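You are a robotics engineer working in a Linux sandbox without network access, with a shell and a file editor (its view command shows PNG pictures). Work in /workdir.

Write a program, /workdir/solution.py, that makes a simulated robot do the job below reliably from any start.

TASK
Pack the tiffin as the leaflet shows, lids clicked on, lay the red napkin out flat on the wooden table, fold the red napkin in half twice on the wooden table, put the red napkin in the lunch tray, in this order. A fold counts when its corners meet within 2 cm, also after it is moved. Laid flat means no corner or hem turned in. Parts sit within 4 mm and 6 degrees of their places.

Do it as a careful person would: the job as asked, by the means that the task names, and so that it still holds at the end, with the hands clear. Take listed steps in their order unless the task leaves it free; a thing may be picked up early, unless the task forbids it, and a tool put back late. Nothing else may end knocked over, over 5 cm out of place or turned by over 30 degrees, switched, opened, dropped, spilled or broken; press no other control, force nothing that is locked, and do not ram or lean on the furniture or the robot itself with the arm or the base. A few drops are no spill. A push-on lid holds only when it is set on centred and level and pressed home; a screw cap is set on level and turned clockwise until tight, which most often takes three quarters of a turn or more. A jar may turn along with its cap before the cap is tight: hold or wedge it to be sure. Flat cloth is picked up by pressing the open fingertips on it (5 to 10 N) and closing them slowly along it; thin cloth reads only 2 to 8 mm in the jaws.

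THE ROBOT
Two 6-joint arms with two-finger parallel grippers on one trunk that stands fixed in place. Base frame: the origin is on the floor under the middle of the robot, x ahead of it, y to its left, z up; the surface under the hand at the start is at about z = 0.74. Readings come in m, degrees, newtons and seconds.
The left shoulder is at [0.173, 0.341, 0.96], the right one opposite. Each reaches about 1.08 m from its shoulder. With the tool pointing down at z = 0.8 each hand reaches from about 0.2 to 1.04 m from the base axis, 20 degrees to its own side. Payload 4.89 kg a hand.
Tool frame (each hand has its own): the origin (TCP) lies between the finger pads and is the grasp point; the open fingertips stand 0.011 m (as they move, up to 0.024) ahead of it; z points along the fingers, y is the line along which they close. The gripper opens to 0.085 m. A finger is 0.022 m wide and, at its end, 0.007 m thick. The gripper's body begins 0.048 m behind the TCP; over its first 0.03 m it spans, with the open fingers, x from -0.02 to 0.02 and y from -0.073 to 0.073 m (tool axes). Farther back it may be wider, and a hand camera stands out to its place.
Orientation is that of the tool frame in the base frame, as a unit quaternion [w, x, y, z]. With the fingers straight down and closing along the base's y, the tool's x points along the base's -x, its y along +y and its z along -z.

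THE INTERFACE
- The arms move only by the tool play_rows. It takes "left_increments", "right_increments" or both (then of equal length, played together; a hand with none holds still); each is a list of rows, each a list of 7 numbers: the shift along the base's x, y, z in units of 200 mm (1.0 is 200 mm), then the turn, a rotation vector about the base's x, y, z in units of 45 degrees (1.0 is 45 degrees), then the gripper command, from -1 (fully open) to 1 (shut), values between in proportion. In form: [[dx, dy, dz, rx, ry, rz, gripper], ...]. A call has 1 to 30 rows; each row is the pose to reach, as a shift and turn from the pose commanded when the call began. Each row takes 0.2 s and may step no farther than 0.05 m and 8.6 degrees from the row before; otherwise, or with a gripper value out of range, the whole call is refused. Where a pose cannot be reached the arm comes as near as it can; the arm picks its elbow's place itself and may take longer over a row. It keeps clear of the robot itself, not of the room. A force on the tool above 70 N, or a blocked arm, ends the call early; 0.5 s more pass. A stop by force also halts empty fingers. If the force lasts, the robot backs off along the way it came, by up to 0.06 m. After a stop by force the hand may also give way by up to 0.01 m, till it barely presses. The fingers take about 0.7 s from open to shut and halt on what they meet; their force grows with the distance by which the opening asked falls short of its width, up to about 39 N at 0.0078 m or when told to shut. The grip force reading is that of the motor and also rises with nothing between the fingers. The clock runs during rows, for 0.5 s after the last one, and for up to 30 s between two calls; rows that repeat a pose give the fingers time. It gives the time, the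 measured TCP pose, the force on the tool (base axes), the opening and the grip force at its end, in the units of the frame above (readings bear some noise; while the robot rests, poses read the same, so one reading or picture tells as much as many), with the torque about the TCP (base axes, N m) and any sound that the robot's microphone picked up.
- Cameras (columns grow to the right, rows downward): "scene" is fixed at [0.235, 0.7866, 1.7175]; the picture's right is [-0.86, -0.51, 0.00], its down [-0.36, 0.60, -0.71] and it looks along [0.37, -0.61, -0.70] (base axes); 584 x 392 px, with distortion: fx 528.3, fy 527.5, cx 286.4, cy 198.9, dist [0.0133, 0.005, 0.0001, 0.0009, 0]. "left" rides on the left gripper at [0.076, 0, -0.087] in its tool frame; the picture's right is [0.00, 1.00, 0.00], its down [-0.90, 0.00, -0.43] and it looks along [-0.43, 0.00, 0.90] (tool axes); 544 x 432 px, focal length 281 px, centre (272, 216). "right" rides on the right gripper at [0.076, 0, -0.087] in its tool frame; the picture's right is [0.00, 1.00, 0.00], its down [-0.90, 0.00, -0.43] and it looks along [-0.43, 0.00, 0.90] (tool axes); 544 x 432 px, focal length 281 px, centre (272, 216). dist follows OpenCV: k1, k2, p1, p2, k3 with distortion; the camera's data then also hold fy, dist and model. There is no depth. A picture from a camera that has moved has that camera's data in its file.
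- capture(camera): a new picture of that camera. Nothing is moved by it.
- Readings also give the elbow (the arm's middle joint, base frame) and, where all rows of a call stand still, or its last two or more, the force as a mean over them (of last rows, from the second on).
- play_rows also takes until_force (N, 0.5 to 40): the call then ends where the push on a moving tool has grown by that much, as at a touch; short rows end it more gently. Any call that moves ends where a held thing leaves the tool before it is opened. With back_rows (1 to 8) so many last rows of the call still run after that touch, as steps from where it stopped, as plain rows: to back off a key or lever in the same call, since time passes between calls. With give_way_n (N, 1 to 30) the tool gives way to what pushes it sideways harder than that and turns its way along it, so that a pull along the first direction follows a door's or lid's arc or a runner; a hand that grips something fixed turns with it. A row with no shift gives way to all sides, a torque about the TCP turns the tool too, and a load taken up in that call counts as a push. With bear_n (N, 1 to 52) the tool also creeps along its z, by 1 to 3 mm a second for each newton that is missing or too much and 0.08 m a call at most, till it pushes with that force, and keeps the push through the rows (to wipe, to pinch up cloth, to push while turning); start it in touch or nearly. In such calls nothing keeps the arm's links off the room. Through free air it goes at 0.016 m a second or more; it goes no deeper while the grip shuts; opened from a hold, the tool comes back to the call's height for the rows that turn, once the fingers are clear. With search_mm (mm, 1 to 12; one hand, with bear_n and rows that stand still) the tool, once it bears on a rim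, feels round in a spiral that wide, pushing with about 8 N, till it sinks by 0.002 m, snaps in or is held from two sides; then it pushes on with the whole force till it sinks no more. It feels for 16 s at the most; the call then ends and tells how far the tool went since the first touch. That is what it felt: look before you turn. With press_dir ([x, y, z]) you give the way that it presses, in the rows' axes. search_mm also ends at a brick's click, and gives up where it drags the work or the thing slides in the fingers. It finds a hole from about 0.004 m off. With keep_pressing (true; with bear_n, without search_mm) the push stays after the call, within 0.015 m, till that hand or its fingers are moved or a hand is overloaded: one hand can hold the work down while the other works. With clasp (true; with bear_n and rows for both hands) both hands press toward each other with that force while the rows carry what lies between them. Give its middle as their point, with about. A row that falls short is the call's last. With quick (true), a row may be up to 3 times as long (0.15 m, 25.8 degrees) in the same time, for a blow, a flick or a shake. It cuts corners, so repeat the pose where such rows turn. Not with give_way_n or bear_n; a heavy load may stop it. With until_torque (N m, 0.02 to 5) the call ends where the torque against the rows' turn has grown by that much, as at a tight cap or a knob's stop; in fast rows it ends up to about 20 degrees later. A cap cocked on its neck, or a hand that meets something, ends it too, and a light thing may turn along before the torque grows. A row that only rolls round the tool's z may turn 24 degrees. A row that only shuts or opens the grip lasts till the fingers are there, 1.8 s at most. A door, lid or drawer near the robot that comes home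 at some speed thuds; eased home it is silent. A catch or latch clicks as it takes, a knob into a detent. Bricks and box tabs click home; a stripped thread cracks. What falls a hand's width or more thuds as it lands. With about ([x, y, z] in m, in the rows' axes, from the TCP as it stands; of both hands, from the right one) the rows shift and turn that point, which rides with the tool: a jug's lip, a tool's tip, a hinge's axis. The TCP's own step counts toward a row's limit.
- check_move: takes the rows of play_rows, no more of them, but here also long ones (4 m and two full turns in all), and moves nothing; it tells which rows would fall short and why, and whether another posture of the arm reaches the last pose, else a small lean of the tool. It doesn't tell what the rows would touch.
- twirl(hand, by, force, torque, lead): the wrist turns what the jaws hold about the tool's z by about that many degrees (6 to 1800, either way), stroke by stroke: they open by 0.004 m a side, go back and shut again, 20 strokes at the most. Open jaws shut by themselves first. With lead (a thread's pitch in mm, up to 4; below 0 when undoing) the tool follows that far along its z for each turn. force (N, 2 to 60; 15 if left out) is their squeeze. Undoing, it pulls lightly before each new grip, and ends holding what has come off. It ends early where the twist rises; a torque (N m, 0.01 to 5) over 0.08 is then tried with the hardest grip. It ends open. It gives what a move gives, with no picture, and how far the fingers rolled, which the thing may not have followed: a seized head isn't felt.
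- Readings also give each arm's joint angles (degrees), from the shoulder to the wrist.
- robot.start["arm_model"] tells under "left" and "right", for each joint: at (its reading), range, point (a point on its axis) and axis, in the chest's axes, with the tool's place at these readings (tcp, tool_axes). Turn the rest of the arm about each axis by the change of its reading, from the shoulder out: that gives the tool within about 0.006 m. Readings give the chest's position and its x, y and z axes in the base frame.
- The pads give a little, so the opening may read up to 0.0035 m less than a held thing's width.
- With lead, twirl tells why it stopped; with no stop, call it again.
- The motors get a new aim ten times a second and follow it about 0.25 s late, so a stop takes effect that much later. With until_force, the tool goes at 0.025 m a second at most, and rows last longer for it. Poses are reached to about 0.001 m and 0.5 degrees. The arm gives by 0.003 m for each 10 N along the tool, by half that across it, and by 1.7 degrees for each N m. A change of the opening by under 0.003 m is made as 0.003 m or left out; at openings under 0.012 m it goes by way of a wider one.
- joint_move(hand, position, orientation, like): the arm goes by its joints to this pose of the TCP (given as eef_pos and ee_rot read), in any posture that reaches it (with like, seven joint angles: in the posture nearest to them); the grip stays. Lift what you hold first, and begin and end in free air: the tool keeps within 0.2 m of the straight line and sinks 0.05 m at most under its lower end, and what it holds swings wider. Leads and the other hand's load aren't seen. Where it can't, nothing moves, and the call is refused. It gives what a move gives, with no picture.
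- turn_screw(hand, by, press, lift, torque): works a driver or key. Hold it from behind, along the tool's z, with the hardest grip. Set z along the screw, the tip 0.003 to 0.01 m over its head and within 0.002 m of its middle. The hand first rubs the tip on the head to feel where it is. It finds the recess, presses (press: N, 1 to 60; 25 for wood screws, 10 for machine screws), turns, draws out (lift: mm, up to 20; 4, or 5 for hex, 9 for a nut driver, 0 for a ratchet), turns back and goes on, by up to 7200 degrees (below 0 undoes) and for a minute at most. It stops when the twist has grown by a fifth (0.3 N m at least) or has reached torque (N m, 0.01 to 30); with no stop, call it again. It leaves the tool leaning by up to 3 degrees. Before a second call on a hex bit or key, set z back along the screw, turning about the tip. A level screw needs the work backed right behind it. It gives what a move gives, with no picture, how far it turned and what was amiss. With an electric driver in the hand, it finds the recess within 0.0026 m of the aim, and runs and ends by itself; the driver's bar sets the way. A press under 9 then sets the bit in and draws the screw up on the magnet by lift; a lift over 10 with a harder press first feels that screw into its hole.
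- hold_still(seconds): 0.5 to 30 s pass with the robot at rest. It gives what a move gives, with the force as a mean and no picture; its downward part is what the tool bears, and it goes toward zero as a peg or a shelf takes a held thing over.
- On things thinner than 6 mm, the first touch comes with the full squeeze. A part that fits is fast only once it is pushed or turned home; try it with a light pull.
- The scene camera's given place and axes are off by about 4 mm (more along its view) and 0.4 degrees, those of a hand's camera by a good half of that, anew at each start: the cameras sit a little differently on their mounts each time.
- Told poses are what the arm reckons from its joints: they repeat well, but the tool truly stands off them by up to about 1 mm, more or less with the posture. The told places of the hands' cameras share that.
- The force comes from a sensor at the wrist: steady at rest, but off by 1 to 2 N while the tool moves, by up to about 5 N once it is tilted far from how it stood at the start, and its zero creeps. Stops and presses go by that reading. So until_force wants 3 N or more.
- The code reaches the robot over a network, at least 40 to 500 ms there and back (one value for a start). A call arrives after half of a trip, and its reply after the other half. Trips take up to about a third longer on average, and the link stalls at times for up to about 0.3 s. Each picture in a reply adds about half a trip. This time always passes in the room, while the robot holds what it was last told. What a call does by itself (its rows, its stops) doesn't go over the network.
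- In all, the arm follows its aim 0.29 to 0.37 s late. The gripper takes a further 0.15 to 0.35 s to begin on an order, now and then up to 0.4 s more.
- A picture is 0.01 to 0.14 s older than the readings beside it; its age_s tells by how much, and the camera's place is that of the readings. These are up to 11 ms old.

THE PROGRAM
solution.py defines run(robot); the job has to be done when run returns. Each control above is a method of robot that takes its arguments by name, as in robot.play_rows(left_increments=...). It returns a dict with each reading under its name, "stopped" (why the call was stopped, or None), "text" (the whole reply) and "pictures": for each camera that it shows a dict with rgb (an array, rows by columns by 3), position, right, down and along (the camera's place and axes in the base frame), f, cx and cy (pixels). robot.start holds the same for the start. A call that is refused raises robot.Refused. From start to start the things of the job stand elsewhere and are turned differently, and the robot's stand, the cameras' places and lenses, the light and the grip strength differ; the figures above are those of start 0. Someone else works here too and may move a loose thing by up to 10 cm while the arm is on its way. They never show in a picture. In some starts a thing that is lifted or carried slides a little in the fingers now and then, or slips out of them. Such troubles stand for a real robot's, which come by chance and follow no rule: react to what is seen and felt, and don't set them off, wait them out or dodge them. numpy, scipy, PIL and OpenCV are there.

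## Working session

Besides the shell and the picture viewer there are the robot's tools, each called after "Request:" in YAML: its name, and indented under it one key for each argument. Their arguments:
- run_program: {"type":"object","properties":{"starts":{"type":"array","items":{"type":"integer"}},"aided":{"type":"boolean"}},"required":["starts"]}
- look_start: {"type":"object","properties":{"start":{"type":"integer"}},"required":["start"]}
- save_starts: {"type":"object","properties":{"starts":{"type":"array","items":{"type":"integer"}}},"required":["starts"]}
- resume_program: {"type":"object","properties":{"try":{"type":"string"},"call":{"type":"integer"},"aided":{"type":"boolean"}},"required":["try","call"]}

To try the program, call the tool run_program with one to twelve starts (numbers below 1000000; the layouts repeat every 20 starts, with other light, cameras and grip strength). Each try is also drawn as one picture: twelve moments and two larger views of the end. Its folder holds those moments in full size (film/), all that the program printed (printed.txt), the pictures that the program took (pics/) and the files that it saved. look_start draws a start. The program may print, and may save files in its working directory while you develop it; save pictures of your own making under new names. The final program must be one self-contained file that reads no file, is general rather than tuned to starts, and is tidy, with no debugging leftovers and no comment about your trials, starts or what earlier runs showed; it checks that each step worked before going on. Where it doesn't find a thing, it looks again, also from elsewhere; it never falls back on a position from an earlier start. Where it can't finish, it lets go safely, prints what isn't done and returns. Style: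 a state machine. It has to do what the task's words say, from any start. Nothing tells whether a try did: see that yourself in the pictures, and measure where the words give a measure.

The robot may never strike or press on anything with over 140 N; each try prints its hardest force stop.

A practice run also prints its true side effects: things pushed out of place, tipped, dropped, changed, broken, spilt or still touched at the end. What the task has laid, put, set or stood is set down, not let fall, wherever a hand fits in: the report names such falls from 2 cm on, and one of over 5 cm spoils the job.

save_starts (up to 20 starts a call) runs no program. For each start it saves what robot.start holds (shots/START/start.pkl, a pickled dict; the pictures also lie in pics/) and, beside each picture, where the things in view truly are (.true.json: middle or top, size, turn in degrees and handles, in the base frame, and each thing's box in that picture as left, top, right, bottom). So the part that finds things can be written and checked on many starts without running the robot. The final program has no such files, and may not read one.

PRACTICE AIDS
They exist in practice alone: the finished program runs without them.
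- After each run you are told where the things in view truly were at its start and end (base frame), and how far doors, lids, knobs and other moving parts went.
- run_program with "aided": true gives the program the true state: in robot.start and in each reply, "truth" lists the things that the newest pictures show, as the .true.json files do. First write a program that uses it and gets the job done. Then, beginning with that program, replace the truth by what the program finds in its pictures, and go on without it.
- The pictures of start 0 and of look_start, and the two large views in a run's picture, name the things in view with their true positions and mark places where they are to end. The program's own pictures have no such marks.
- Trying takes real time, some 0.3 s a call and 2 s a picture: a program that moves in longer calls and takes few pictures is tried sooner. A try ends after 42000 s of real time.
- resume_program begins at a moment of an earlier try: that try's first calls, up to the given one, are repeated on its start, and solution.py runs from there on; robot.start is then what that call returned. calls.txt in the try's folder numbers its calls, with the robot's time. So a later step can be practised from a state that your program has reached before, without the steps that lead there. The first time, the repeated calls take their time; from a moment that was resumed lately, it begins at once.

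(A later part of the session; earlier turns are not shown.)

Request:
run_program:
  starts: [231,239,242,243,244,245,246,247,248,249,250,251]

```text
start 231: the program ran to its end; ended at 674 s after 356 calls; force stops 0; side effects: none; picture: runs/095_start231/film.png
truly, at the start (base frame, m): bottom tiffin tin middle [0.577, 0.217, 0.771], turned -87.0 degrees; mini mayo tub middle [0.472, 0.372, 0.762], turned -89.0 degrees; cooling ring middle [0.575, 0.349, 0.758], turned -87.0 degrees; cutlet tin middle [0.715, 0.224, 0.773], turned -87.0 degrees; white tub lid middle [0.438, 0.252, 0.754], turned 176.0 degrees; tiffin lid middle [0.708, 0.354, 0.765], turned -87.0 degrees; red napkin middle [0.634, -0.043, 0.754], its own corners [[0.801, 0.041, 0.741], [0.794, -0.138, 0.744], [0.469, -0.128, 0.741], [0.473, 0.037, 0.742]], 40% lying open; wooden table top [0.793, -0.045, 0.74], turned -90.0 degrees; lunch tray top [0.591, -0.373, 0.744], turned -90.0 degrees; lunch tray middle [0.591, -0.373, 0.749], turned -90.0 degrees; tiffin board middle [0.604, 0.282, 0.744], turned -87.0 degrees
truly, at the end (base frame, m): bottom tiffin tin middle [0.578, 0.216, 0.771], turned -87.0 degrees; cutlet tin middle [0.578, 0.216, 0.812], turned -88.0 degrees; tiffin lid middle [0.578, 0.216, 0.847], turned -84.0 degrees; red napkin middle [0.595, -0.377, 0.746], its own corners [[0.516, -0.462, 0.749], [0.51, -0.466, 0.745], [0.51, -0.464, 0.746], [0.511, -0.461, 0.749]], 26% lying open; wooden table top [0.793, -0.045, 0.74], turned -90.0 degrees; lunch tray top [0.591, -0.373, 0.744], turned -90.0 degrees; lunch tray middle [0.591, -0.373, 0.749], turned -90.0 degrees; tiffin board middle [0.604, 0.282, 0.744], turned -87.0 degrees

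start 239: the program ran to its end; ended at 636 s after 355 calls; force stops 0; side effects: none; picture: runs/095_start239/film.png
truly, at the start (base frame, m): bottom tiffin tin middle [0.576, 0.169, 0.771], turned -90.0 degrees; mini mayo tub middle [0.449, 0.321, 0.762], turned 167.0 degrees; cooling ring middle [0.581, 0.301, 0.758], turned -90.0 degrees; cutlet tin middle [0.714, 0.169, 0.773], turned -90.0 degrees; white tub lid middle [0.444, 0.11, 0.752], turned -18.0 degrees; tiffin lid middle [0.714, 0.299, 0.765], turned -90.0 degrees; red napkin middle [0.634, -0.093, 0.754], its own corners [[0.801, -0.009, 0.741], [0.794, -0.189, 0.744], [0.469, -0.178, 0.741], [0.473, -0.013, 0.742]], 40% lying open; wooden table top [0.792, -0.095, 0.74], turned -90.0 degrees; lunch tray top [0.591, -0.423, 0.744], turned -90.0 degrees; lunch tray middle [0.591, -0.423, 0.749], turned -90.0 degrees; tiffin board middle [0.606, 0.233, 0.744], turned -90.0 degrees
truly, at the end (base frame, m): bottom tiffin tin middle [0.576, 0.168, 0.771], turned -90.0 degrees; cutlet tin middle [0.575, 0.168, 0.812], turned -89.0 degrees; tiffin lid middle [0.575, 0.168, 0.847], turned -90.0 degrees; red napkin middle [0.59, -0.427, 0.746], its own corners [[0.512, -0.513, 0.748], [0.503, -0.513, 0.745], [0.505, -0.512, 0.746], [0.505, -0.511, 0.748]], 26% lying open; wooden table top [0.792, -0.095, 0.74], turned -90.0 degrees; lunch tray top [0.591, -0.423, 0.744], turned -90.0 degrees; lunch tray middle [0.591, -0.423, 0.749], turned -90.0 degrees; tiffin board middle [0.606, 0.233, 0.744], turned -90.0 degrees

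start 242: the program ran to its end; ended at 578 s after 344 calls; force stops 0; side effects: none; picture: runs/095_start242/film.png
truly, at the start (base frame, m): bottom tiffin tin middle [0.626, 0.169, 0.771], turned -90.0 degrees; mini mayo tub middle [0.539, 0.349, 0.762], turned -172.0 degrees; cooling ring middle [0.631, 0.301, 0.758], turned -90.0 degrees; cutlet tin middle [0.764, 0.169, 0.773], turned -90.0 degrees; white tub lid middle [0.492, 0.264, 0.755], turned -20.0 degrees; tiffin lid middle [0.764, 0.299, 0.765], turned -90.0 degrees; red napkin middle [0.684, -0.093, 0.754], its own corners [[0.851, -0.009, 0.741], [0.844, -0.189, 0.744], [0.519, -0.178, 0.741], [0.523, -0.013, 0.742]], 40% lying open; wooden table top [0.842, -0.095, 0.74], turned -90.0 degrees; lunch tray top [0.641, -0.423, 0.744], turned -90.0 degrees; lunch tray middle [0.641, -0.423, 0.749], turned -90.0 degrees; tiffin board middle [0.656, 0.233, 0.744], turned -90.0 degrees
truly, at the end (base frame, m): bottom tiffin tin middle [0.627, 0.169, 0.771], turned -90.0 degrees; cutlet tin middle [0.627, 0.168, 0.812], turned -90.0 degrees; tiffin lid middle [0.627, 0.168, 0.847], turned -90.0 degrees; red napkin middle [0.642, -0.427, 0.746], its own corners [[0.558, -0.512, 0.749], [0.557, -0.515, 0.745], [0.558, -0.516, 0.745], [0.557, -0.512, 0.748]], 26% lying open; wooden table top [0.842, -0.095, 0.74], turned -90.0 degrees; lunch tray top [0.641, -0.423, 0.744], turned -90.0 degrees; lunch tray middle [0.641, -0.423, 0.749], turned -90.0 degrees; tiffin board middle [0.656, 0.233, 0.744], turned -90.0 degrees

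start 243: the program ran to its end; ended at 712 s after 358 calls; force stops 0; side effects: none; picture: runs/095_start243/film.png
truly, at the start (base frame, m): bottom tiffin tin middle [0.576, 0.169, 0.771], turned -90.0 degrees; mini mayo tub middle [0.46, 0.103, 0.76], turned 32.0 degrees; cooling ring middle [0.581, 0.301, 0.758], turned -90.0 degrees; cutlet tin middle [0.714, 0.169, 0.773], turned -90.0 degrees; white tub lid middle [0.443, 0.223, 0.755], turned 40.0 degrees; tiffin lid middle [0.714, 0.299, 0.765], turned -90.0 degrees; red napkin middle [0.634, -0.093, 0.754], its own corners [[0.801, -0.009, 0.741], [0.794, -0.189, 0.744], [0.469, -0.178, 0.741], [0.473, -0.013, 0.742]], 40% lying open; wooden table top [0.792, -0.095, 0.74], turned -90.0 degrees; lunch tray top [0.591, -0.423, 0.744], turned -90.0 degrees; lunch tray middle [0.591, -0.423, 0.749], turned -90.0 degrees; tiffin board middle [0.606, 0.233, 0.744], turned -90.0 degrees
truly, at the end (base frame, m): bottom tiffin tin middle [0.577, 0.169, 0.771], turned -90.0 degrees; cutlet tin middle [0.576, 0.168, 0.812], turned -90.0 degrees; tiffin lid middle [0.576, 0.168, 0.847], turned -90.0 degrees; red napkin middle [0.594, -0.423, 0.746], its own corners [[0.514, -0.51, 0.748], [0.508, -0.508, 0.745], [0.507, -0.507, 0.746], [0.509, -0.507, 0.748]], 25% lying open; wooden table top [0.792, -0.095, 0.74], turned -90.0 degrees; lunch tray top [0.591, -0.423, 0.744], turned -90.0 degrees; lunch tray middle [0.591, -0.423, 0.749], turned -90.0 degrees; tiffin board middle [0.606, 0.233, 0.744], turned -90.0 degrees

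start 244: the program ran to its end; ended at 769 s after 364 calls; force stops 0; side effects: none; picture: runs/095_start244/film.png
truly, at the start (base frame, m): bottom tiffin tin middle [0.724, 0.168, 0.771], turned -91.0 degrees; mini mayo tub middle [0.609, 0.326, 0.762], turned 130.0 degrees; cooling ring middle [0.732, 0.3, 0.758], turned -91.0 degrees; cutlet tin middle [0.862, 0.166, 0.773], turned -91.0 degrees; white tub lid middle [0.597, 0.097, 0.751], turned -172.0 degrees; tiffin lid middle [0.864, 0.296, 0.765], turned -91.0 degrees; red napkin middle [0.784, -0.093, 0.754], its own corners [[0.951, -0.009, 0.741], [0.944, -0.189, 0.744], [0.619, -0.178, 0.741], [0.623, -0.013, 0.742]], 40% lying open; wooden table top [0.942, -0.095, 0.74], turned -90.0 degrees; lunch tray top [0.741, -0.423, 0.744], turned -90.0 degrees; tiffin board middle [0.755, 0.232, 0.744], turned -91.0 degrees; lunch tray middle [0.741, -0.423, 0.749], turned -90.0 degrees
truly, at the end (base frame, m): bottom tiffin tin middle [0.725, 0.168, 0.771], turned -91.0 degrees; cutlet tin middle [0.725, 0.167, 0.812], turned -92.0 degrees; tiffin lid middle [0.725, 0.167, 0.847], turned -93.0 degrees; red napkin middle [0.739, -0.426, 0.747], its own corners [[0.655, -0.515, 0.748], [0.658, -0.514, 0.745], [0.654, -0.511, 0.745], [0.654, -0.512, 0.747]], 26% lying open; wooden table top [0.942, -0.095, 0.74], turned -90.0 degrees; lunch tray top [0.741, -0.423, 0.744], turned -90.0 degrees; lunch tray middle [0.741, -0.423, 0.749], turned -90.0 degrees; tiffin board middle [0.755, 0.232, 0.744], turned -91.0 degrees

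start 245: the program ran to its end; ended at 724 s after 393 calls; force stops 0; side effects: none; picture: runs/095_start245/film.png
truly, at the start (base frame, m): bottom tiffin tin middle [0.726, 0.277, 0.771], turned -90.0 degrees; mini mayo tub middle [0.581, 0.424, 0.759], turned 161.0 degrees; cooling ring middle [0.731, 0.409, 0.758], turned -90.0 degrees; cutlet tin middle [0.864, 0.277, 0.773], turned -90.0 degrees; white tub lid middle [0.592, 0.307, 0.755], turned -14.0 degrees; tiffin lid middle [0.864, 0.407, 0.765], turned -90.0 degrees; red napkin middle [0.784, 0.007, 0.754], its own corners [[0.951, 0.091, 0.741], [0.944, -0.089, 0.744], [0.619, -0.078, 0.741], [0.623, 0.087, 0.742]], 40% lying open; wooden table top [0.942, 0.005, 0.74], turned -90.0 degrees; lunch tray top [0.741, -0.323, 0.744], turned -90.0 degrees; tiffin board middle [0.756, 0.341, 0.744], turned -90.0 degrees; lunch tray middle [0.741, -0.323, 0.749], turned -90.0 degrees
truly, at the end (base frame, m): bottom tiffin tin middle [0.727, 0.277, 0.771], turned -90.0 degrees; cutlet tin middle [0.727, 0.276, 0.812], turned -89.0 degrees; tiffin lid middle [0.727, 0.276, 0.847], turned -90.0 degrees; red napkin middle [0.741, -0.323, 0.746], its own corners [[0.662, -0.414, 0.747], [0.653, -0.41, 0.745], [0.654, -0.403, 0.746], [0.659, -0.41, 0.747]], 26% lying open; wooden table top [0.942, 0.005, 0.74], turned -90.0 degrees; lunch tray top [0.741, -0.323, 0.744], turned -90.0 degrees; lunch tray middle [0.741, -0.323, 0.749], turned -90.0 degrees; tiffin board middle [0.756, 0.341, 0.744], turned -90.0 degrees
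While putting a part in the tiffin: the cutlet tin slipped out of the fingers

start 246: the program ran to its end; ended at 644 s after 355 calls; force stops 0; side effects: none; picture: runs/095_start246/film.png
truly, at the start (base frame, m): bottom tiffin tin middle [0.626, 0.219, 0.771], turned -90.0 degrees; mini mayo tub middle [0.507, 0.302, 0.762], turned -4.0 degrees; cooling ring middle [0.631, 0.351, 0.758], turned -90.0 degrees; cutlet tin middle [0.764, 0.219, 0.773], turned -90.0 degrees; white tub lid middle [0.507, 0.149, 0.752], turned -59.0 degrees; tiffin lid middle [0.764, 0.349, 0.765], turned -90.0 degrees; red napkin middle [0.684, -0.043, 0.754], its own corners [[0.851, 0.041, 0.741], [0.844, -0.138, 0.744], [0.519, -0.128, 0.741], [0.523, 0.037, 0.742]], 40% lying open; wooden table top [0.843, -0.045, 0.74], turned -90.0 degrees; lunch tray top [0.641, -0.373, 0.744], turned -90.0 degrees; tiffin board middle [0.656, 0.283, 0.744], turned -90.0 degrees; lunch tray middle [0.641, -0.373, 0.749], turned -90.0 degrees
truly, at the end (base frame, m): bottom tiffin tin middle [0.627, 0.219, 0.771], turned -90.0 degrees; cutlet tin middle [0.627, 0.219, 0.812], turned -90.0 degrees; tiffin lid middle [0.627, 0.219, 0.847], turned -90.0 degrees; red napkin middle [0.642, -0.38, 0.746], its own corners [[0.56, -0.466, 0.748], [0.556, -0.467, 0.745], [0.555, -0.465, 0.745], [0.557, -0.464, 0.748]], 25% lying open; wooden table top [0.843, -0.045, 0.74], turned -90.0 degrees; lunch tray top [0.641, -0.373, 0.744], turned -90.0 degrees; lunch tray middle [0.641, -0.373, 0.749], turned -90.0 degrees; tiffin board middle [0.656, 0.283, 0.744], turned -90.0 degrees

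start 247: the program ran to its end; ended at 630 s after 358 calls; force stops 0; side effects: none; picture: runs/095_start247/film.png
truly, at the start (base frame, m): bottom tiffin tin middle [0.623, 0.177, 0.771], turned -90.0 degrees; mini mayo tub middle [0.519, 0.22, 0.762], turned -166.0 degrees; cooling ring middle [0.628, 0.309, 0.758], turned -90.0 degrees; cutlet tin middle [0.761, 0.177, 0.773], turned -90.0 degrees; white tub lid middle [0.524, 0.099, 0.751], turned 71.0 degrees; tiffin lid middle [0.761, 0.307, 0.765], turned -90.0 degrees; red napkin middle [0.684, -0.093, 0.754], its own corners [[0.851, -0.009, 0.741], [0.844, -0.188, 0.744], [0.519, -0.178, 0.741], [0.523, -0.013, 0.742]], 40% lying open; wooden table top [0.843, -0.095, 0.74], turned -90.0 degrees; lunch tray top [0.619, -0.427, 0.744], turned -92.0 degrees; tiffin board middle [0.653, 0.241, 0.744], turned -90.0 degrees; lunch tray middle [0.619, -0.427, 0.749], turned -92.0 degrees
truly, at the end (base frame, m): bottom tiffin tin middle [0.624, 0.177, 0.771], turned -90.0 degrees; cutlet tin middle [0.623, 0.177, 0.812], turned -89.0 degrees; tiffin lid middle [0.623, 0.177, 0.847], turned -90.0 degrees; red napkin middle [0.621, -0.428, 0.746], its own corners [[0.537, -0.512, 0.748], [0.532, -0.512, 0.745], [0.532, -0.511, 0.745], [0.534, -0.509, 0.748]], 26% lying open; wooden table top [0.843, -0.095, 0.74], turned -90.0 degrees; lunch tray top [0.619, -0.427, 0.744], turned -92.0 degrees; lunch tray middle [0.619, -0.427, 0.749], turned -92.0 degrees; tiffin board middle [0.653, 0.241, 0.744], turned -90.0 degrees

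start 248: the program ran to its end; ended at 685 s after 399 calls; force stops 0; side effects: none; picture: runs/095_start248/film.png
truly, at the start (base frame, m): bottom tiffin tin middle [0.626, 0.169, 0.771], turned -90.0 degrees; mini mayo tub middle [0.48, 0.306, 0.759], turned 49.0 degrees; cooling ring middle [0.631, 0.301, 0.758], turned -90.0 degrees; cutlet tin middle [0.764, 0.169, 0.773], turned -90.0 degrees; white tub lid middle [0.511, 0.09, 0.751], turned 173.0 degrees; tiffin lid middle [0.764, 0.299, 0.765], turned -90.0 degrees; red napkin middle [0.684, -0.093, 0.754], its own corners [[0.851, -0.009, 0.741], [0.844, -0.188, 0.744], [0.519, -0.178, 0.741], [0.523, -0.013, 0.742]], 40% lying open; wooden table top [0.843, -0.095, 0.74], turned -90.0 degrees; lunch tray top [0.641, -0.423, 0.744], turned -90.0 degrees; lunch tray middle [0.641, -0.423, 0.749], turned -90.0 degrees; tiffin board middle [0.656, 0.233, 0.744], turned -90.0 degrees
truly, at the end (base frame, m): bottom tiffin tin middle [0.626, 0.169, 0.771], turned -90.0 degrees; cutlet tin middle [0.628, 0.169, 0.812], turned -91.0 degrees; tiffin lid middle [0.628, 0.169, 0.847], turned -94.0 degrees; red napkin middle [0.642, -0.427, 0.746], its own corners [[0.561, -0.513, 0.748], [0.554, -0.513, 0.745], [0.555, -0.51, 0.746], [0.56, -0.511, 0.747]], 26% lying open; wooden table top [0.843, -0.095, 0.74], turned -90.0 degrees; lunch tray top [0.641, -0.423, 0.744], turned -90.0 degrees; lunch tray middle [0.641, -0.423, 0.749], turned -90.0 degrees; tiffin board middle [0.656, 0.233, 0.744], turned -90.0 degrees
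While putting a part in the tiffin: the cooling ring is not between the fingers

start 249: the program ran to its end; ended at 756 s after 368 calls; force stops 0; side effects: none; picture: runs/095_start249/film.png
truly, at the start (base frame, m): bottom tiffin tin middle [0.526, 0.319, 0.771], turned -90.0 degrees; mini mayo tub middle [0.425, 0.401, 0.762], turned -75.0 degrees; cooling ring middle [0.531, 0.451, 0.758], turned -90.0 degrees; cutlet tin middle [0.664, 0.319, 0.773], turned -90.0 degrees; white tub lid middle [0.389, 0.257, 0.751], turned -57.0 degrees; tiffin lid middle [0.664, 0.449, 0.765], turned -90.0 degrees; red napkin middle [0.584, 0.057, 0.754], its own corners [[0.751, 0.141, 0.741], [0.744, -0.039, 0.744], [0.419, -0.028, 0.741], [0.423, 0.137, 0.742]], 40% lying open; wooden table top [0.742, 0.055, 0.74], turned -90.0 degrees; lunch tray top [0.541, -0.273, 0.744], turned -90.0 degrees; lunch tray middle [0.541, -0.273, 0.749], turned -90.0 degrees; tiffin board middle [0.556, 0.383, 0.744], turned -90.0 degrees; tiffin leaflet middle [0.931, 0.175, 0.873], turned -90.0 degrees
truly, at the end (base frame, m): bottom tiffin tin middle [0.527, 0.319, 0.771], turned -90.0 degrees; cutlet tin middle [0.527, 0.319, 0.812], turned -90.0 degrees; tiffin lid middle [0.527, 0.319, 0.847], turned -90.0 degrees; red napkin middle [0.54, -0.274, 0.746], its own corners [[0.457, -0.36, 0.748], [0.452, -0.359, 0.745], [0.454, -0.357, 0.746], [0.453, -0.357, 0.747]], 25% lying open; wooden table top [0.742, 0.055, 0.74], turned -90.0 degrees; lunch tray top [0.541, -0.273, 0.744], turned -90.0 degrees; lunch tray middle [0.541, -0.273, 0.749], turned -90.0 degrees; tiffin board middle [0.556, 0.383, 0.744], turned -90.0 degrees

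start 250: the program ran to its end; ended at 729 s after 376 calls; force stops 0; side effects: none; picture: runs/095_start250/film.png
truly, at the start (base frame, m): bottom tiffin tin middle [0.607, 0.177, 0.768], turned 86.0 degrees; mini mayo tub middle [0.529, 0.448, 0.76], turned 50.0 degrees; cooling ring middle [0.679, 0.405, 0.758], turned -89.0 degrees; cutlet tin middle [0.813, 0.274, 0.773], turned -89.0 degrees; white tub lid middle [0.575, 0.286, 0.755], turned -89.0 degrees; tiffin lid middle [0.812, 0.404, 0.765], turned -89.0 degrees; red napkin middle [0.734, 0.007, 0.754], its own corners [[0.901, 0.091, 0.741], [0.894, -0.088, 0.744], [0.569, -0.078, 0.741], [0.573, 0.087, 0.742]], 40% lying open; wooden table top [0.892, 0.005, 0.74], turned -90.0 degrees; lunch tray top [0.691, -0.323, 0.744], turned -90.0 degrees; lunch tray middle [0.691, -0.323, 0.749], turned -90.0 degrees; tiffin board middle [0.705, 0.337, 0.744], turned -89.0 degrees
truly, at the end (base frame, m): bottom tiffin tin middle [0.677, 0.267, 0.771], turned 87.0 degrees; cutlet tin middle [0.677, 0.267, 0.812], turned -89.0 degrees; tiffin lid middle [0.677, 0.267, 0.847], turned -89.0 degrees; red napkin middle [0.693, -0.325, 0.746], its own corners [[0.61, -0.412, 0.748], [0.606, -0.409, 0.745], [0.605, -0.407, 0.745], [0.607, -0.409, 0.748]], 27% lying open; wooden table top [0.892, 0.005, 0.74], turned -90.0 degrees; lunch tray top [0.691, -0.323, 0.744], turned -90.0 degrees; lunch tray middle [0.691, -0.323, 0.749], turned -90.0 degrees; tiffin board middle [0.705, 0.337, 0.744], turned -89.0 degrees

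start 251: the program ran to its end; ended at 643 s after 355 calls; force stops 0; side effects: none; picture: runs/095_start251/film.png
truly, at the start (base frame, m): bottom tiffin tin middle [0.577, 0.216, 0.771], turned -87.0 degrees; mini mayo tub middle [0.472, 0.372, 0.762], turned -89.0 degrees; cooling ring middle [0.576, 0.348, 0.758], turned -87.0 degrees; cutlet tin middle [0.715, 0.223, 0.773], turned -87.0 degrees; white tub lid middle [0.438, 0.252, 0.754], turned 176.0 degrees; tiffin lid middle [0.709, 0.353, 0.765], turned -87.0 degrees; red napkin middle [0.634, -0.043, 0.754], its own corners [[0.801, 0.041, 0.741], [0.794, -0.139, 0.744], [0.469, -0.128, 0.741], [0.473, 0.037, 0.742]], 40% lying open; wooden table top [0.792, -0.045, 0.74], turned -90.0 degrees; lunch tray top [0.591, -0.373, 0.744], turned -90.0 degrees; tiffin board middle [0.604, 0.282, 0.744], turned -87.0 degrees; lunch tray middle [0.591, -0.373, 0.749], turned -90.0 degrees; tiffin leaflet middle [0.981, 0.075, 0.873], turned -90.0 degrees
truly, at the end (base frame, m): red napkin middle [0.591, -0.377, 0.746], its own corners [[0.507, -0.462, 0.749], [0.507, -0.464, 0.745], [0.504, -0.462, 0.745], [0.505, -0.46, 0.749]], 26% lying open; wooden table top [0.792, -0.045, 0.74], turned -90.0 degrees; lunch tray top [0.591, -0.373, 0.744], turned -90.0 degrees; lunch tray middle [0.591, -0.373, 0.749], turned -90.0 degrees; tiffin board middle [0.604, 0.282, 0.744], turned -87.0 degrees
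```

View /workdir/runs/095_start251/film.png

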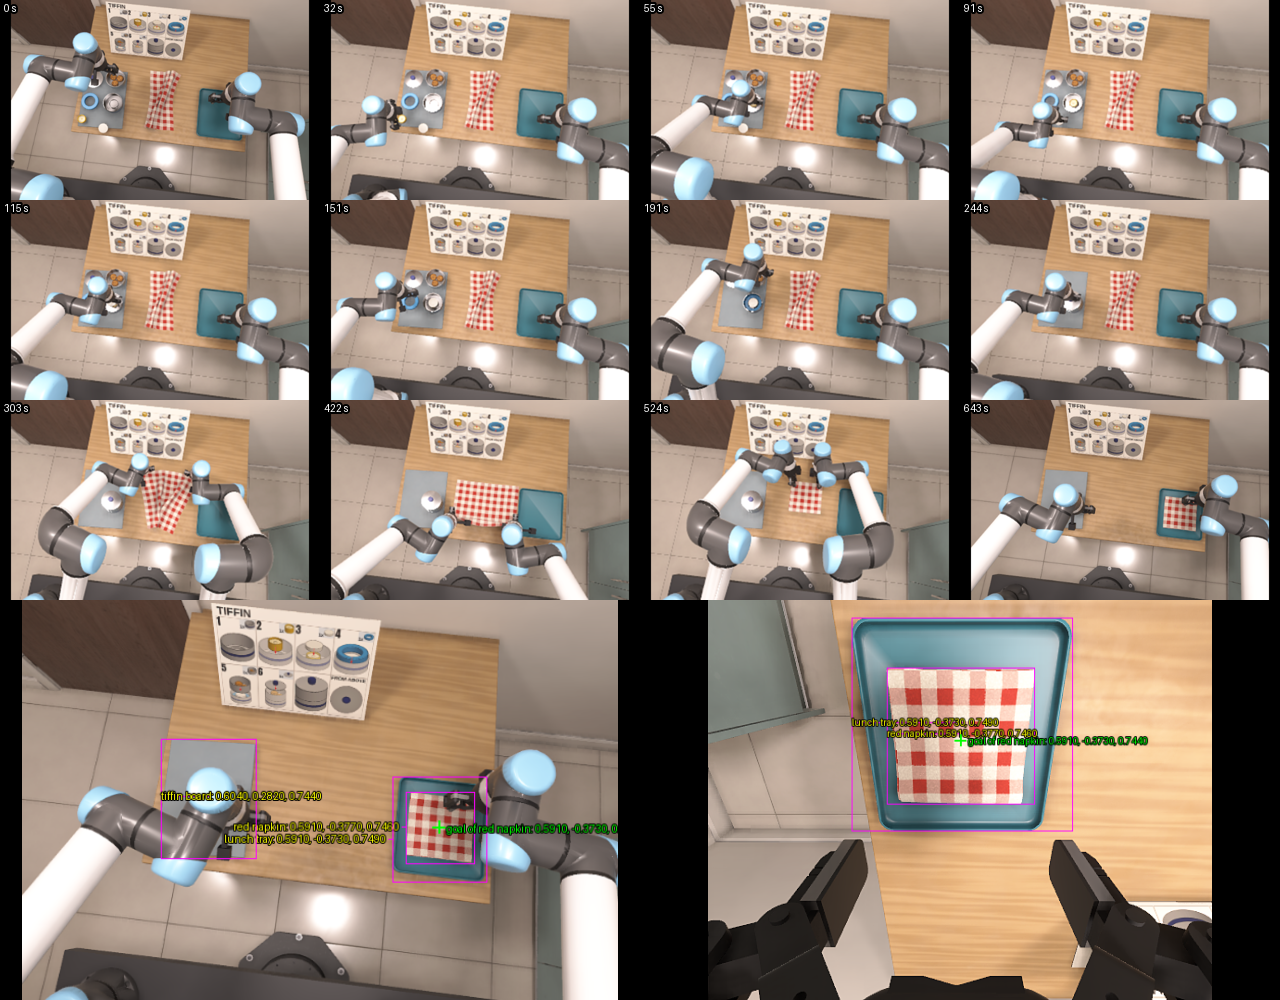

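```bash
cd /workdir && cp solution.py dev/solution_095.py && cp -r src dev/src_095 && ls runs/095_start251/pics/*.png | sed 's/.*\///; s/.png//' | tr '\n' ' '; echo; ls runs/095_start245/pics/*.png | sed 's/.*\///; s/.png//' | tr '\n' ' '; head -c 1500 runs/095_start245/calls.txt
```

```text
000_left 000_right 000_scene 003_left 006_left 008_left 011_left 013_left 016_left 018_left 021_left 023_left 027_left 032_left 036_left 043_left 046_left 047_left 049_left 052_left 057_left 070_left 073_left 078_left 083_left 086_left 092_left 095_left 096_left 105_left 108_left 112_left 117_left 121_left 125_left 128_left 129_left 131_left 133_left 137_left 141_left 148_left 151_left 153_left 155_left 160_left 164_left 171_left 173_left 182_right 184_left 186_left 189_left 192_left 201_left 203_left 206_left 229_left 232_left 235_left 244_left 246_left 249_left 256_left 259_left 262_left 284_left 286_left 290_left 303_left 305_left 308_left 315_left 317_left 321_left 342_left 344_left 348_right 358_left 360_left 363_left 371_left 373_left 376_left 390_left 391_right 402_right 
000_left 000_right 000_scene 003_left 006_left 008_left 011_left 013_left 016_left 018_left 021_left 023_left 028_left 042_left 044_left 048_left 054_left 059_left 065_left 068_left 069_left 071_left 074_left 079_left 084_left 087_left 092_left 095_left 096_left 104_left 107_left 111_left 116_left 120_left 124_left 127_left 128_left 130_left 132_left 136_left 145_left 147_left 150_left 152_left 154_left 156_left 159_left 161_left 163_left 165_left 168_left 170_left 174_left 178_left 185_left 187_left 189_left 192_left 196_left 200_left 207_left 209_left 218_right 220_right 222_left 224_left 226_left 230_left 238_left 241_left 244_left 265_left 267_left 270_left 279_left 281_left 284_left 292_left 294_left 297_left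 321_left 323_left 326_left 339_left 341_left 344_left 351_left 353_left 357_left 381_left 383_left 387_right 397_left 399_left 402_left 403_right 410_left 412_left 416_left 429_left 430_right 442_right 1 1.6 s play_rows
2 3.4 s play_rows
3 3.7 s capture
4 11.8 s play_rows
5 12.1 s capture
6 14.9 s play_rows
7 15.2 s capture
8 18.6 s play_rows
9 18.9 s capture
10 22.4 s play_rows
11 22.7 s capture
12 27.7 s play_rows
13 28.0 s capture
14 32.0 s play_rows
15 32.3 s capture
16 36.3 s play_rows
17 36.5 s capture
18 39.8 s play_rows
19 40.1 s capture
20 42.4 s play_rows
21 43.5 s play_rows
22 46.4 s play_rows
23 46.6 s capture
24 49.2 s play_rows
25 50.9 s play_rows
26 53.2 s play_rows
27 55.2 s play_rows
28 59.6 s play_rows
29 62.7 s play_rows
30 64.9 s play_rows
31 66.0 s play_rows
32 68.6 s play_rows
33 68.9 s capture
34 72.2 s play_rows
35 72.5 s capture
36 74.4 s play_rows
37 77.4 s play_rows
38 77.7 s capture
39 80.5 s play_rows
40 82.1 s play_rows
41 84.3 s play_rows
42 85.4 s play_rows
43 85.7 s capture
44 86.9 s play_rows
45 91.9 s play_rows
46 92.1 s capture
47 94.0 s play_rows
48 95.8 s play_rows
49 96.9 s play_rows
50 99.6 s play_rows
51 99.8 s capture
52 103.1 s play_rows
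53 103.3 s capture
54 104.0 s capture
55 107.2 s play_rows
56 107.5 s capture
57 110.8 s play_rows
58 111.0 s capture
59 113.6 s play_rows
60 114.7 s play_rows
61 117.5 s play_rows
62 117.8 s capture
63 120.4 s play_rows
64 122.1 s play_rows
65 124.3 s play_rows
66 124.6 s capture
67 125.8 s play_rows
68 129.5 s play_rows
69 129.8 s capture
70 131.8 s play_rows
71 133.6 s play_rows
72 136.4 s play_rows
73 136.6 s capture
74 140.0 s play_rows
75 140.3 s capture
76 141.3 s capture
77 142.9 s play_row
```

Request:
run_program:
  starts: [252,253,254,255,256,257,258,259,260,261,262,263]

```text
start 252: the program ran to its end; ended at 674 s after 376 calls; force stops 0; side effects: none; picture: runs/096_start252/film.png
truly, at the start (base frame, m): bottom tiffin tin middle [0.626, 0.319, 0.771], turned -90.0 degrees; mini mayo tub middle [0.482, 0.408, 0.76], turned -43.0 degrees; cooling ring middle [0.631, 0.451, 0.758], turned -90.0 degrees; cutlet tin middle [0.764, 0.319, 0.773], turned -90.0 degrees; white tub lid middle [0.526, 0.333, 0.755], turned -90.0 degrees; tiffin lid middle [0.764, 0.449, 0.765], turned -90.0 degrees; red napkin middle [0.684, 0.057, 0.754], its own corners [[0.851, 0.141, 0.741], [0.844, -0.039, 0.744], [0.519, -0.028, 0.741], [0.523, 0.137, 0.742]], 40% lying open; wooden table top [0.842, 0.055, 0.74], turned -90.0 degrees; lunch tray top [0.641, -0.273, 0.744], turned -90.0 degrees; lunch tray middle [0.641, -0.273, 0.749], turned -90.0 degrees; tiffin board middle [0.656, 0.383, 0.744], turned -90.0 degrees
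truly, at the end (base frame, m): bottom tiffin tin middle [0.643, 0.345, 0.771], turned -90.0 degrees; cutlet tin middle [0.642, 0.344, 0.812], turned -90.0 degrees; tiffin lid middle [0.642, 0.344, 0.847], turned -90.0 degrees; red napkin middle [0.642, -0.27, 0.746], its own corners [[0.564, -0.36, 0.748], [0.556, -0.356, 0.745], [0.555, -0.352, 0.746], [0.559, -0.356, 0.748]], 26% lying open; wooden table top [0.842, 0.055, 0.74], turned -90.0 degrees; lunch tray top [0.641, -0.273, 0.744], turned -90.0 degrees; lunch tray middle [0.641, -0.273, 0.749], turned -90.0 degrees; tiffin board middle [0.656, 0.383, 0.744], turned -90.0 degrees
While putting a part in the tiffin: the mayo tub slipped out of the fingers

start 253: the program ran to its end; ended at 703 s after 383 calls; force stops 0; side effects: none; picture: runs/096_start253/film.png
truly, at the start (base frame, m): bottom tiffin tin middle [0.576, 0.219, 0.771], turned -90.0 degrees; mini mayo tub middle [0.432, 0.317, 0.76], turned -93.0 degrees; cooling ring middle [0.581, 0.351, 0.758], turned -90.0 degrees; cutlet tin middle [0.714, 0.219, 0.773], turned -90.0 degrees; white tub lid middle [0.464, 0.175, 0.755], turned -19.0 degrees; tiffin lid middle [0.714, 0.349, 0.765], turned -90.0 degrees; red napkin middle [0.634, -0.043, 0.754], its own corners [[0.801, 0.041, 0.741], [0.794, -0.139, 0.744], [0.469, -0.128, 0.741], [0.473, 0.037, 0.742]], 40% lying open; wooden table top [0.792, -0.045, 0.74], turned -90.0 degrees; lunch tray top [0.577, -0.374, 0.744], turned -90.0 degrees; lunch tray middle [0.577, -0.374, 0.749], turned -90.0 degrees; tiffin board middle [0.606, 0.283, 0.744], turned -90.0 degrees
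truly, at the end (base frame, m): bottom tiffin tin middle [0.577, 0.219, 0.771], turned -90.0 degrees; cutlet tin middle [0.576, 0.219, 0.812], turned -90.0 degrees; tiffin lid middle [0.576, 0.219, 0.847], turned -90.0 degrees; red napkin middle [0.574, -0.376, 0.746], its own corners [[0.497, -0.465, 0.748], [0.486, -0.461, 0.745], [0.489, -0.459, 0.746], [0.489, -0.463, 0.749]], 26% lying open; wooden table top [0.792, -0.045, 0.74], turned -90.0 degrees; lunch tray top [0.577, -0.374, 0.744], turned -90.0 degrees; lunch tray middle [0.577, -0.374, 0.749], turned -90.0 degrees; tiffin board middle [0.606, 0.283, 0.744], turned -90.0 degrees

start 254: the program ran to its end; ended at 647 s after 348 calls; force stops 0; side effects: none; picture: runs/096_start254/film.png
truly, at the start (base frame, m): bottom tiffin tin middle [0.676, 0.269, 0.771], turned -90.0 degrees; mini mayo tub middle [0.549, 0.452, 0.762], turned -115.0 degrees; cooling ring middle [0.681, 0.401, 0.758], turned -90.0 degrees; cutlet tin middle [0.814, 0.269, 0.773], turned -90.0 degrees; white tub lid middle [0.582, 0.325, 0.755], turned 83.0 degrees; tiffin lid middle [0.814, 0.399, 0.765], turned -90.0 degrees; red napkin middle [0.734, 0.007, 0.754], its own corners [[0.901, 0.091, 0.741], [0.894, -0.089, 0.744], [0.569, -0.078, 0.741], [0.573, 0.087, 0.742]], 40% lying open; wooden table top [0.892, 0.005, 0.74], turned -90.0 degrees; lunch tray top [0.691, -0.323, 0.744], turned -90.0 degrees; lunch tray middle [0.691, -0.323, 0.749], turned -90.0 degrees; tiffin board middle [0.706, 0.333, 0.744], turned -90.0 degrees
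truly, at the end (base frame, m): bottom tiffin tin middle [0.677, 0.269, 0.771], turned -90.0 degrees; cutlet tin middle [0.676, 0.269, 0.812], turned -90.0 degrees; tiffin lid middle [0.676, 0.269, 0.847], turned -87.0 degrees; red napkin middle [0.692, -0.327, 0.746], its own corners [[0.614, -0.413, 0.748], [0.608, -0.415, 0.745], [0.607, -0.414, 0.746], [0.607, -0.412, 0.748]], 26% lying open; wooden table top [0.892, 0.005, 0.74], turned -90.0 degrees; lunch tray top [0.691, -0.323, 0.744], turned -90.0 degrees; lunch tray middle [0.691, -0.323, 0.749], turned -90.0 degrees; tiffin board middle [0.706, 0.333, 0.744], turned -90.0 degrees

start 255: the program ran to its end; ended at 581 s after 357 calls; force stops 0; side effects: none; picture: runs/096_start255/film.png
truly, at the start (base frame, m): bottom tiffin tin middle [0.576, 0.169, 0.771], turned -90.0 degrees; mini mayo tub middle [0.438, 0.098, 0.759], turned -68.0 degrees; cooling ring middle [0.581, 0.301, 0.758], turned -90.0 degrees; cutlet tin middle [0.714, 0.169, 0.773], turned -90.0 degrees; white tub lid middle [0.478, 0.334, 0.755], turned 176.0 degrees; tiffin lid middle [0.714, 0.299, 0.765], turned -90.0 degrees; red napkin middle [0.634, -0.093, 0.754], its own corners [[0.801, -0.009, 0.741], [0.794, -0.188, 0.744], [0.469, -0.178, 0.741], [0.473, -0.013, 0.742]], 40% lying open; wooden table top [0.793, -0.095, 0.74], turned -90.0 degrees; lunch tray top [0.591, -0.423, 0.744], turned -90.0 degrees; tiffin board middle [0.606, 0.233, 0.744], turned -90.0 degrees; lunch tray middle [0.591, -0.423, 0.749], turned -90.0 degrees
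truly, at the end (base frame, m): bottom tiffin tin middle [0.577, 0.169, 0.771], turned -90.0 degrees; cutlet tin middle [0.576, 0.168, 0.812], turned -90.0 degrees; tiffin lid middle [0.576, 0.168, 0.847], turned -90.0 degrees; red napkin middle [0.585, -0.424, 0.746], its own corners [[0.507, -0.512, 0.748], [0.498, -0.511, 0.745], [0.503, -0.508, 0.746], [0.501, -0.51, 0.749]], 26% lying open; wooden table top [0.793, -0.095, 0.74], turned -90.0 degrees; lunch tray top [0.591, -0.423, 0.744], turned -90.0 degrees; lunch tray middle [0.591, -0.423, 0.749], turned -90.0 degrees; tiffin board middle [0.606, 0.233, 0.744], turned -90.0 degrees

start 256: the program ran to its end; ended at 702 s after 362 calls; force stops 0; side effects: none; picture: runs/096_start256/film.png
truly, at the start (base frame, m): bottom tiffin tin middle [0.599, 0.126, 0.771], turned -49.0 degrees; mini mayo tub middle [0.543, 0.335, 0.762], turned -146.0 degrees; cooling ring middle [0.681, 0.301, 0.758], turned -90.0 degrees; cutlet tin middle [0.814, 0.169, 0.773], turned -90.0 degrees; white tub lid middle [0.556, 0.25, 0.755], turned 65.0 degrees; tiffin lid middle [0.814, 0.299, 0.765], turned -90.0 degrees; red napkin middle [0.734, -0.093, 0.754], its own corners [[0.901, -0.009, 0.741], [0.894, -0.188, 0.744], [0.569, -0.178, 0.741], [0.573, -0.013, 0.742]], 40% lying open; wooden table top [0.893, -0.095, 0.74], turned -90.0 degrees; lunch tray top [0.691, -0.423, 0.744], turned -90.0 degrees; tiffin board middle [0.706, 0.233, 0.744], turned -90.0 degrees; lunch tray middle [0.691, -0.423, 0.749], turned -90.0 degrees
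truly, at the end (base frame, m): bottom tiffin tin middle [0.634, 0.181, 0.771], turned -49.0 degrees; cutlet tin middle [0.634, 0.18, 0.812], turned -90.0 degrees; tiffin lid middle [0.634, 0.18, 0.847], turned -90.0 degrees; red napkin middle [0.693, -0.425, 0.746], its own corners [[0.61, -0.51, 0.748], [0.607, -0.514, 0.745], [0.606, -0.511, 0.745], [0.606, -0.509, 0.748]], 27% lying open; wooden table top [0.893, -0.095, 0.74], turned -90.0 degrees; lunch tray top [0.691, -0.423, 0.744], turned -90.0 degrees; lunch tray middle [0.691, -0.423, 0.749], turned -90.0 degrees; tiffin board middle [0.706, 0.233, 0.744], turned -90.0 degrees

start 257: the program ran to its end; ended at 600 s after 341 calls; force stops 0; side effects: none; picture: runs/096_start257/film.png
truly, at the start (base frame, m): bottom tiffin tin middle [0.676, 0.269, 0.771], turned -90.0 degrees; mini mayo tub middle [0.56, 0.361, 0.762], turned -123.0 degrees; cooling ring middle [0.681, 0.401, 0.758], turned -90.0 degrees; cutlet tin middle [0.814, 0.269, 0.773], turned -90.0 degrees; white tub lid middle [0.566, 0.259, 0.755], turned -45.0 degrees; tiffin lid middle [0.814, 0.399, 0.765], turned -90.0 degrees; red napkin middle [0.734, 0.007, 0.754], its own corners [[0.901, 0.091, 0.741], [0.894, -0.089, 0.744], [0.569, -0.078, 0.741], [0.573, 0.087, 0.742]], 40% lying open; wooden table top [0.892, 0.005, 0.74], turned -90.0 degrees; lunch tray top [0.691, -0.323, 0.744], turned -90.0 degrees; lunch tray middle [0.691, -0.323, 0.749], turned -90.0 degrees; tiffin board middle [0.706, 0.333, 0.744], turned -90.0 degrees
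truly, at the end (base frame, m): bottom tiffin tin middle [0.676, 0.269, 0.771], turned -90.0 degrees; cutlet tin middle [0.676, 0.269, 0.812], turned -90.0 degrees; tiffin lid middle [0.676, 0.269, 0.847], turned -90.0 degrees; red napkin middle [0.691, -0.322, 0.746], its own corners [[0.61, -0.409, 0.748], [0.604, -0.41, 0.745], [0.606, -0.409, 0.746], [0.605, -0.407, 0.748]], 25% lying open; wooden table top [0.892, 0.005, 0.74], turned -90.0 degrees; lunch tray top [0.691, -0.323, 0.744], turned -90.0 degrees; lunch tray middle [0.691, -0.323, 0.749], turned -90.0 degrees; tiffin board middle [0.706, 0.333, 0.744], turned -90.0 degrees

start 258: the program ran to its end; ended at 597 s after 350 calls; force stops 0; side effects: none; picture: runs/096_start258/film.png
truly, at the start (base frame, m): bottom tiffin tin middle [0.625, 0.214, 0.771], turned -91.0 degrees; mini mayo tub middle [0.501, 0.302, 0.762], turned 57.0 degrees; cooling ring middle [0.632, 0.346, 0.758], turned -91.0 degrees; cutlet tin middle [0.763, 0.212, 0.773], turned -91.0 degrees; white tub lid middle [0.488, 0.162, 0.752], turned -99.0 degrees; tiffin lid middle [0.765, 0.342, 0.765], turned -91.0 degrees; red napkin middle [0.684, -0.043, 0.754], its own corners [[0.851, 0.041, 0.741], [0.844, -0.139, 0.744], [0.519, -0.128, 0.741], [0.523, 0.037, 0.742]], 40% lying open; wooden table top [0.842, -0.045, 0.74], turned -90.0 degrees; lunch tray top [0.641, -0.373, 0.744], turned -90.0 degrees; tiffin board middle [0.656, 0.277, 0.744], turned -91.0 degrees; lunch tray middle [0.641, -0.373, 0.749], turned -90.0 degrees
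truly, at the end (base frame, m): bottom tiffin tin middle [0.626, 0.214, 0.771], turned -91.0 degrees; cutlet tin middle [0.626, 0.213, 0.812], turned -91.0 degrees; tiffin lid middle [0.626, 0.213, 0.847], turned -91.0 degrees; red napkin middle [0.638, -0.372, 0.746], its own corners [[0.558, -0.464, 0.746], [0.554, -0.46, 0.745], [0.551, -0.454, 0.745], [0.551, -0.452, 0.747]], 26% lying open; wooden table top [0.842, -0.045, 0.74], turned -90.0 degrees; lunch tray top [0.641, -0.373, 0.744], turned -90.0 degrees; lunch tray middle [0.641, -0.373, 0.749], turned -90.0 degrees; tiffin board middle [0.656, 0.277, 0.744], turned -91.0 degrees

start 259: the program ran to its end; ended at 630 s after 377 calls; force stops 0; side effects: none; picture: runs/096_start259/film.png
truly, at the start (base frame, m): bottom tiffin tin middle [0.576, 0.169, 0.771], turned -90.0 degrees; mini mayo tub middle [0.449, 0.321, 0.762], turned 167.0 degrees; cooling ring middle [0.581, 0.301, 0.758], turned -90.0 degrees; cutlet tin middle [0.714, 0.169, 0.773], turned -90.0 degrees; white tub lid middle [0.444, 0.11, 0.752], turned -18.0 degrees; tiffin lid middle [0.714, 0.299, 0.765], turned -90.0 degrees; red napkin middle [0.634, -0.093, 0.754], its own corners [[0.801, -0.009, 0.741], [0.794, -0.189, 0.744], [0.469, -0.178, 0.741], [0.473, -0.013, 0.742]], 40% lying open; wooden table top [0.792, -0.095, 0.74], turned -90.0 degrees; lunch tray top [0.591, -0.423, 0.744], turned -90.0 degrees; tiffin board middle [0.606, 0.233, 0.744], turned -90.0 degrees; lunch tray middle [0.591, -0.423, 0.749], turned -90.0 degrees
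truly, at the end (base frame, m): bottom tiffin tin middle [0.576, 0.169, 0.771], turned -90.0 degrees; red napkin middle [0.594, -0.425, 0.746], its own corners [[0.512, -0.511, 0.749], [0.507, -0.511, 0.745], [0.507, -0.511, 0.746], [0.509, -0.509, 0.748]], 27% lying open; wooden table top [0.792, -0.095, 0.74], turned -90.0 degrees; lunch tray top [0.591, -0.423, 0.744], turned -90.0 degrees; lunch tray middle [0.591, -0.423, 0.749], turned -90.0 degrees; tiffin board middle [0.606, 0.233, 0.744], turned -90.0 degrees

start 260: the program ran to its end; ended at 602 s after 339 calls; force stops 0; side effects: none; picture: runs/096_start260/film.png
truly, at the start (base frame, m): bottom tiffin tin middle [0.676, 0.269, 0.771], turned -90.0 degrees; mini mayo tub middle [0.575, 0.343, 0.762], turned 104.0 degrees; cooling ring middle [0.681, 0.401, 0.758], turned -90.0 degrees; cutlet tin middle [0.814, 0.269, 0.773], turned -90.0 degrees; white tub lid middle [0.556, 0.26, 0.755], turned -48.0 degrees; tiffin lid middle [0.814, 0.399, 0.765], turned -90.0 degrees; red napkin middle [0.734, 0.007, 0.754], its own corners [[0.901, 0.091, 0.741], [0.894, -0.089, 0.744], [0.569, -0.078, 0.741], [0.573, 0.087, 0.742]], 40% lying open; wooden table top [0.892, 0.005, 0.74], turned -90.0 degrees; lunch tray top [0.665, -0.324, 0.744], turned -89.0 degrees; tiffin board middle [0.706, 0.333, 0.744], turned -90.0 degrees; lunch tray middle [0.665, -0.324, 0.749], turned -89.0 degrees
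truly, at the end (base frame, m): bottom tiffin tin middle [0.677, 0.269, 0.771], turned -90.0 degrees; cutlet tin middle [0.677, 0.268, 0.812], turned -90.0 degrees; tiffin lid middle [0.677, 0.268, 0.847], turned -90.0 degrees; red napkin middle [0.667, -0.327, 0.746], its own corners [[0.586, -0.415, 0.748], [0.579, -0.412, 0.745], [0.582, -0.413, 0.745], [0.579, -0.412, 0.748]], 26% lying open; wooden table top [0.892, 0.005, 0.74], turned -90.0 degrees; lunch tray top [0.665, -0.324, 0.744], turned -89.0 degrees; lunch tray middle [0.665, -0.324, 0.749], turned -89.0 degrees; tiffin board middle [0.706, 0.333, 0.744], turned -90.0 degrees

start 261: the program ran to its end; ended at 570 s after 345 calls; force stops 0; side effects: none; picture: runs/096_start261/film.png
truly, at the start (base frame, m): bottom tiffin tin middle [0.576, 0.119, 0.771], turned -90.0 degrees; mini mayo tub middle [0.446, 0.218, 0.762], turned -34.0 degrees; cooling ring middle [0.581, 0.251, 0.758], turned -90.0 degrees; cutlet tin middle [0.714, 0.119, 0.773], turned -90.0 degrees; white tub lid middle [0.471, 0.113, 0.755], turned 20.0 degrees; tiffin lid middle [0.714, 0.249, 0.765], turned -90.0 degrees; red napkin middle [0.634, -0.143, 0.754], its own corners [[0.801, -0.059, 0.741], [0.794, -0.238, 0.744], [0.469, -0.228, 0.741], [0.473, -0.063, 0.742]], 40% lying open; wooden table top [0.793, -0.145, 0.74], turned -90.0 degrees; lunch tray top [0.591, -0.473, 0.744], turned -90.0 degrees; tiffin board middle [0.606, 0.183, 0.744], turned -90.0 degrees; lunch tray middle [0.591, -0.473, 0.749], turned -90.0 degrees
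truly, at the end (base frame, m): bottom tiffin tin middle [0.576, 0.119, 0.771], turned -90.0 degrees; cutlet tin middle [0.577, 0.12, 0.812], turned -90.0 degrees; tiffin lid middle [0.577, 0.12, 0.847], turned -90.0 degrees; red napkin middle [0.596, -0.473, 0.746], its own corners [[0.513, -0.563, 0.748], [0.512, -0.558, 0.745], [0.51, -0.555, 0.745], [0.511, -0.559, 0.748]], 26% lying open; wooden table top [0.793, -0.145, 0.74], turned -90.0 degrees; lunch tray top [0.591, -0.473, 0.744], turned -90.0 degrees; lunch tray middle [0.591, -0.473, 0.749], turned -90.0 degrees; tiffin board middle [0.606, 0.183, 0.744], turned -90.0 degrees

start 262: the program ran to its end; ended at 644 s after 376 calls; force stops 0; side effects: none; picture: runs/096_start262/film.png
truly, at the start (base frame, m): bottom tiffin tin middle [0.626, 0.169, 0.771], turned -90.0 degrees; mini mayo tub middle [0.539, 0.349, 0.762], turned -172.0 degrees; cooling ring middle [0.631, 0.301, 0.758], turned -90.0 degrees; cutlet tin middle [0.764, 0.169, 0.773], turned -90.0 degrees; white tub lid middle [0.492, 0.264, 0.755], turned -20.0 degrees; tiffin lid middle [0.764, 0.299, 0.765], turned -90.0 degrees; red napkin middle [0.684, -0.093, 0.754], its own corners [[0.851, -0.009, 0.741], [0.844, -0.188, 0.744], [0.519, -0.178, 0.741], [0.523, -0.013, 0.742]], 40% lying open; wooden table top [0.843, -0.095, 0.74], turned -90.0 degrees; lunch tray top [0.641, -0.423, 0.744], turned -90.0 degrees; lunch tray middle [0.641, -0.423, 0.749], turned -90.0 degrees; tiffin board middle [0.656, 0.233, 0.744], turned -90.0 degrees
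truly, at the end (base frame, m): bottom tiffin tin middle [0.627, 0.169, 0.771], turned -90.0 degrees; cutlet tin middle [0.626, 0.169, 0.812], turned -90.0 degrees; tiffin lid middle [0.626, 0.169, 0.847], turned -96.0 degrees; red napkin middle [0.646, -0.43, 0.746], its own corners [[0.567, -0.519, 0.748], [0.562, -0.518, 0.745], [0.563, -0.517, 0.746], [0.563, -0.516, 0.748]], 26% lying open; wooden table top [0.843, -0.095, 0.74], turned -90.0 degrees; lunch tray top [0.641, -0.423, 0.744], turned -90.0 degrees; lunch tray middle [0.641, -0.423, 0.749], turned -90.0 degrees; tiffin board middle [0.656, 0.233, 0.744], turned -90.0 degrees

start 263: the program ran to its end; ended at 638 s after 372 calls; force stops 0; side effects: none; picture: runs/096_start263/film.png
truly, at the start (base frame, m): bottom tiffin tin middle [0.576, 0.169, 0.771], turned -90.0 degrees; mini mayo tub middle [0.46, 0.103, 0.76], turned 32.0 degrees; cooling ring middle [0.581, 0.301, 0.758], turned -90.0 degrees; cutlet tin middle [0.714, 0.169, 0.773], turned -90.0 degrees; white tub lid middle [0.443, 0.223, 0.755], turned 40.0 degrees; tiffin lid middle [0.714, 0.299, 0.765], turned -90.0 degrees; red napkin middle [0.634, -0.093, 0.754], its own corners [[0.801, -0.009, 0.741], [0.794, -0.189, 0.744], [0.469, -0.178, 0.741], [0.473, -0.013, 0.742]], 40% lying open; wooden table top [0.792, -0.095, 0.74], turned -90.0 degrees; lunch tray top [0.591, -0.423, 0.744], turned -90.0 degrees; lunch tray middle [0.591, -0.423, 0.749], turned -90.0 degrees; tiffin board middle [0.606, 0.233, 0.744], turned -90.0 degrees
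truly, at the end (base frame, m): bottom tiffin tin middle [0.577, 0.169, 0.771], turned -90.0 degrees; cutlet tin middle [0.576, 0.169, 0.812], turned -90.0 degrees; tiffin lid middle [0.576, 0.169, 0.847], turned -90.0 degrees; red napkin middle [0.588, -0.42, 0.746], its own corners [[0.512, -0.511, 0.748], [0.501, -0.507, 0.745], [0.502, -0.504, 0.746], [0.506, -0.509, 0.748]], 26% lying open; wooden table top [0.792, -0.095, 0.74], turned -90.0 degrees; lunch tray top [0.591, -0.423, 0.744], turned -90.0 degrees; lunch tray middle [0.591, -0.423, 0.749], turned -90.0 degrees; tiffin board middle [0.606, 0.233, 0.744], turned -90.0 degrees
While looking at a part: the pictures of the tub lid do not agree
```

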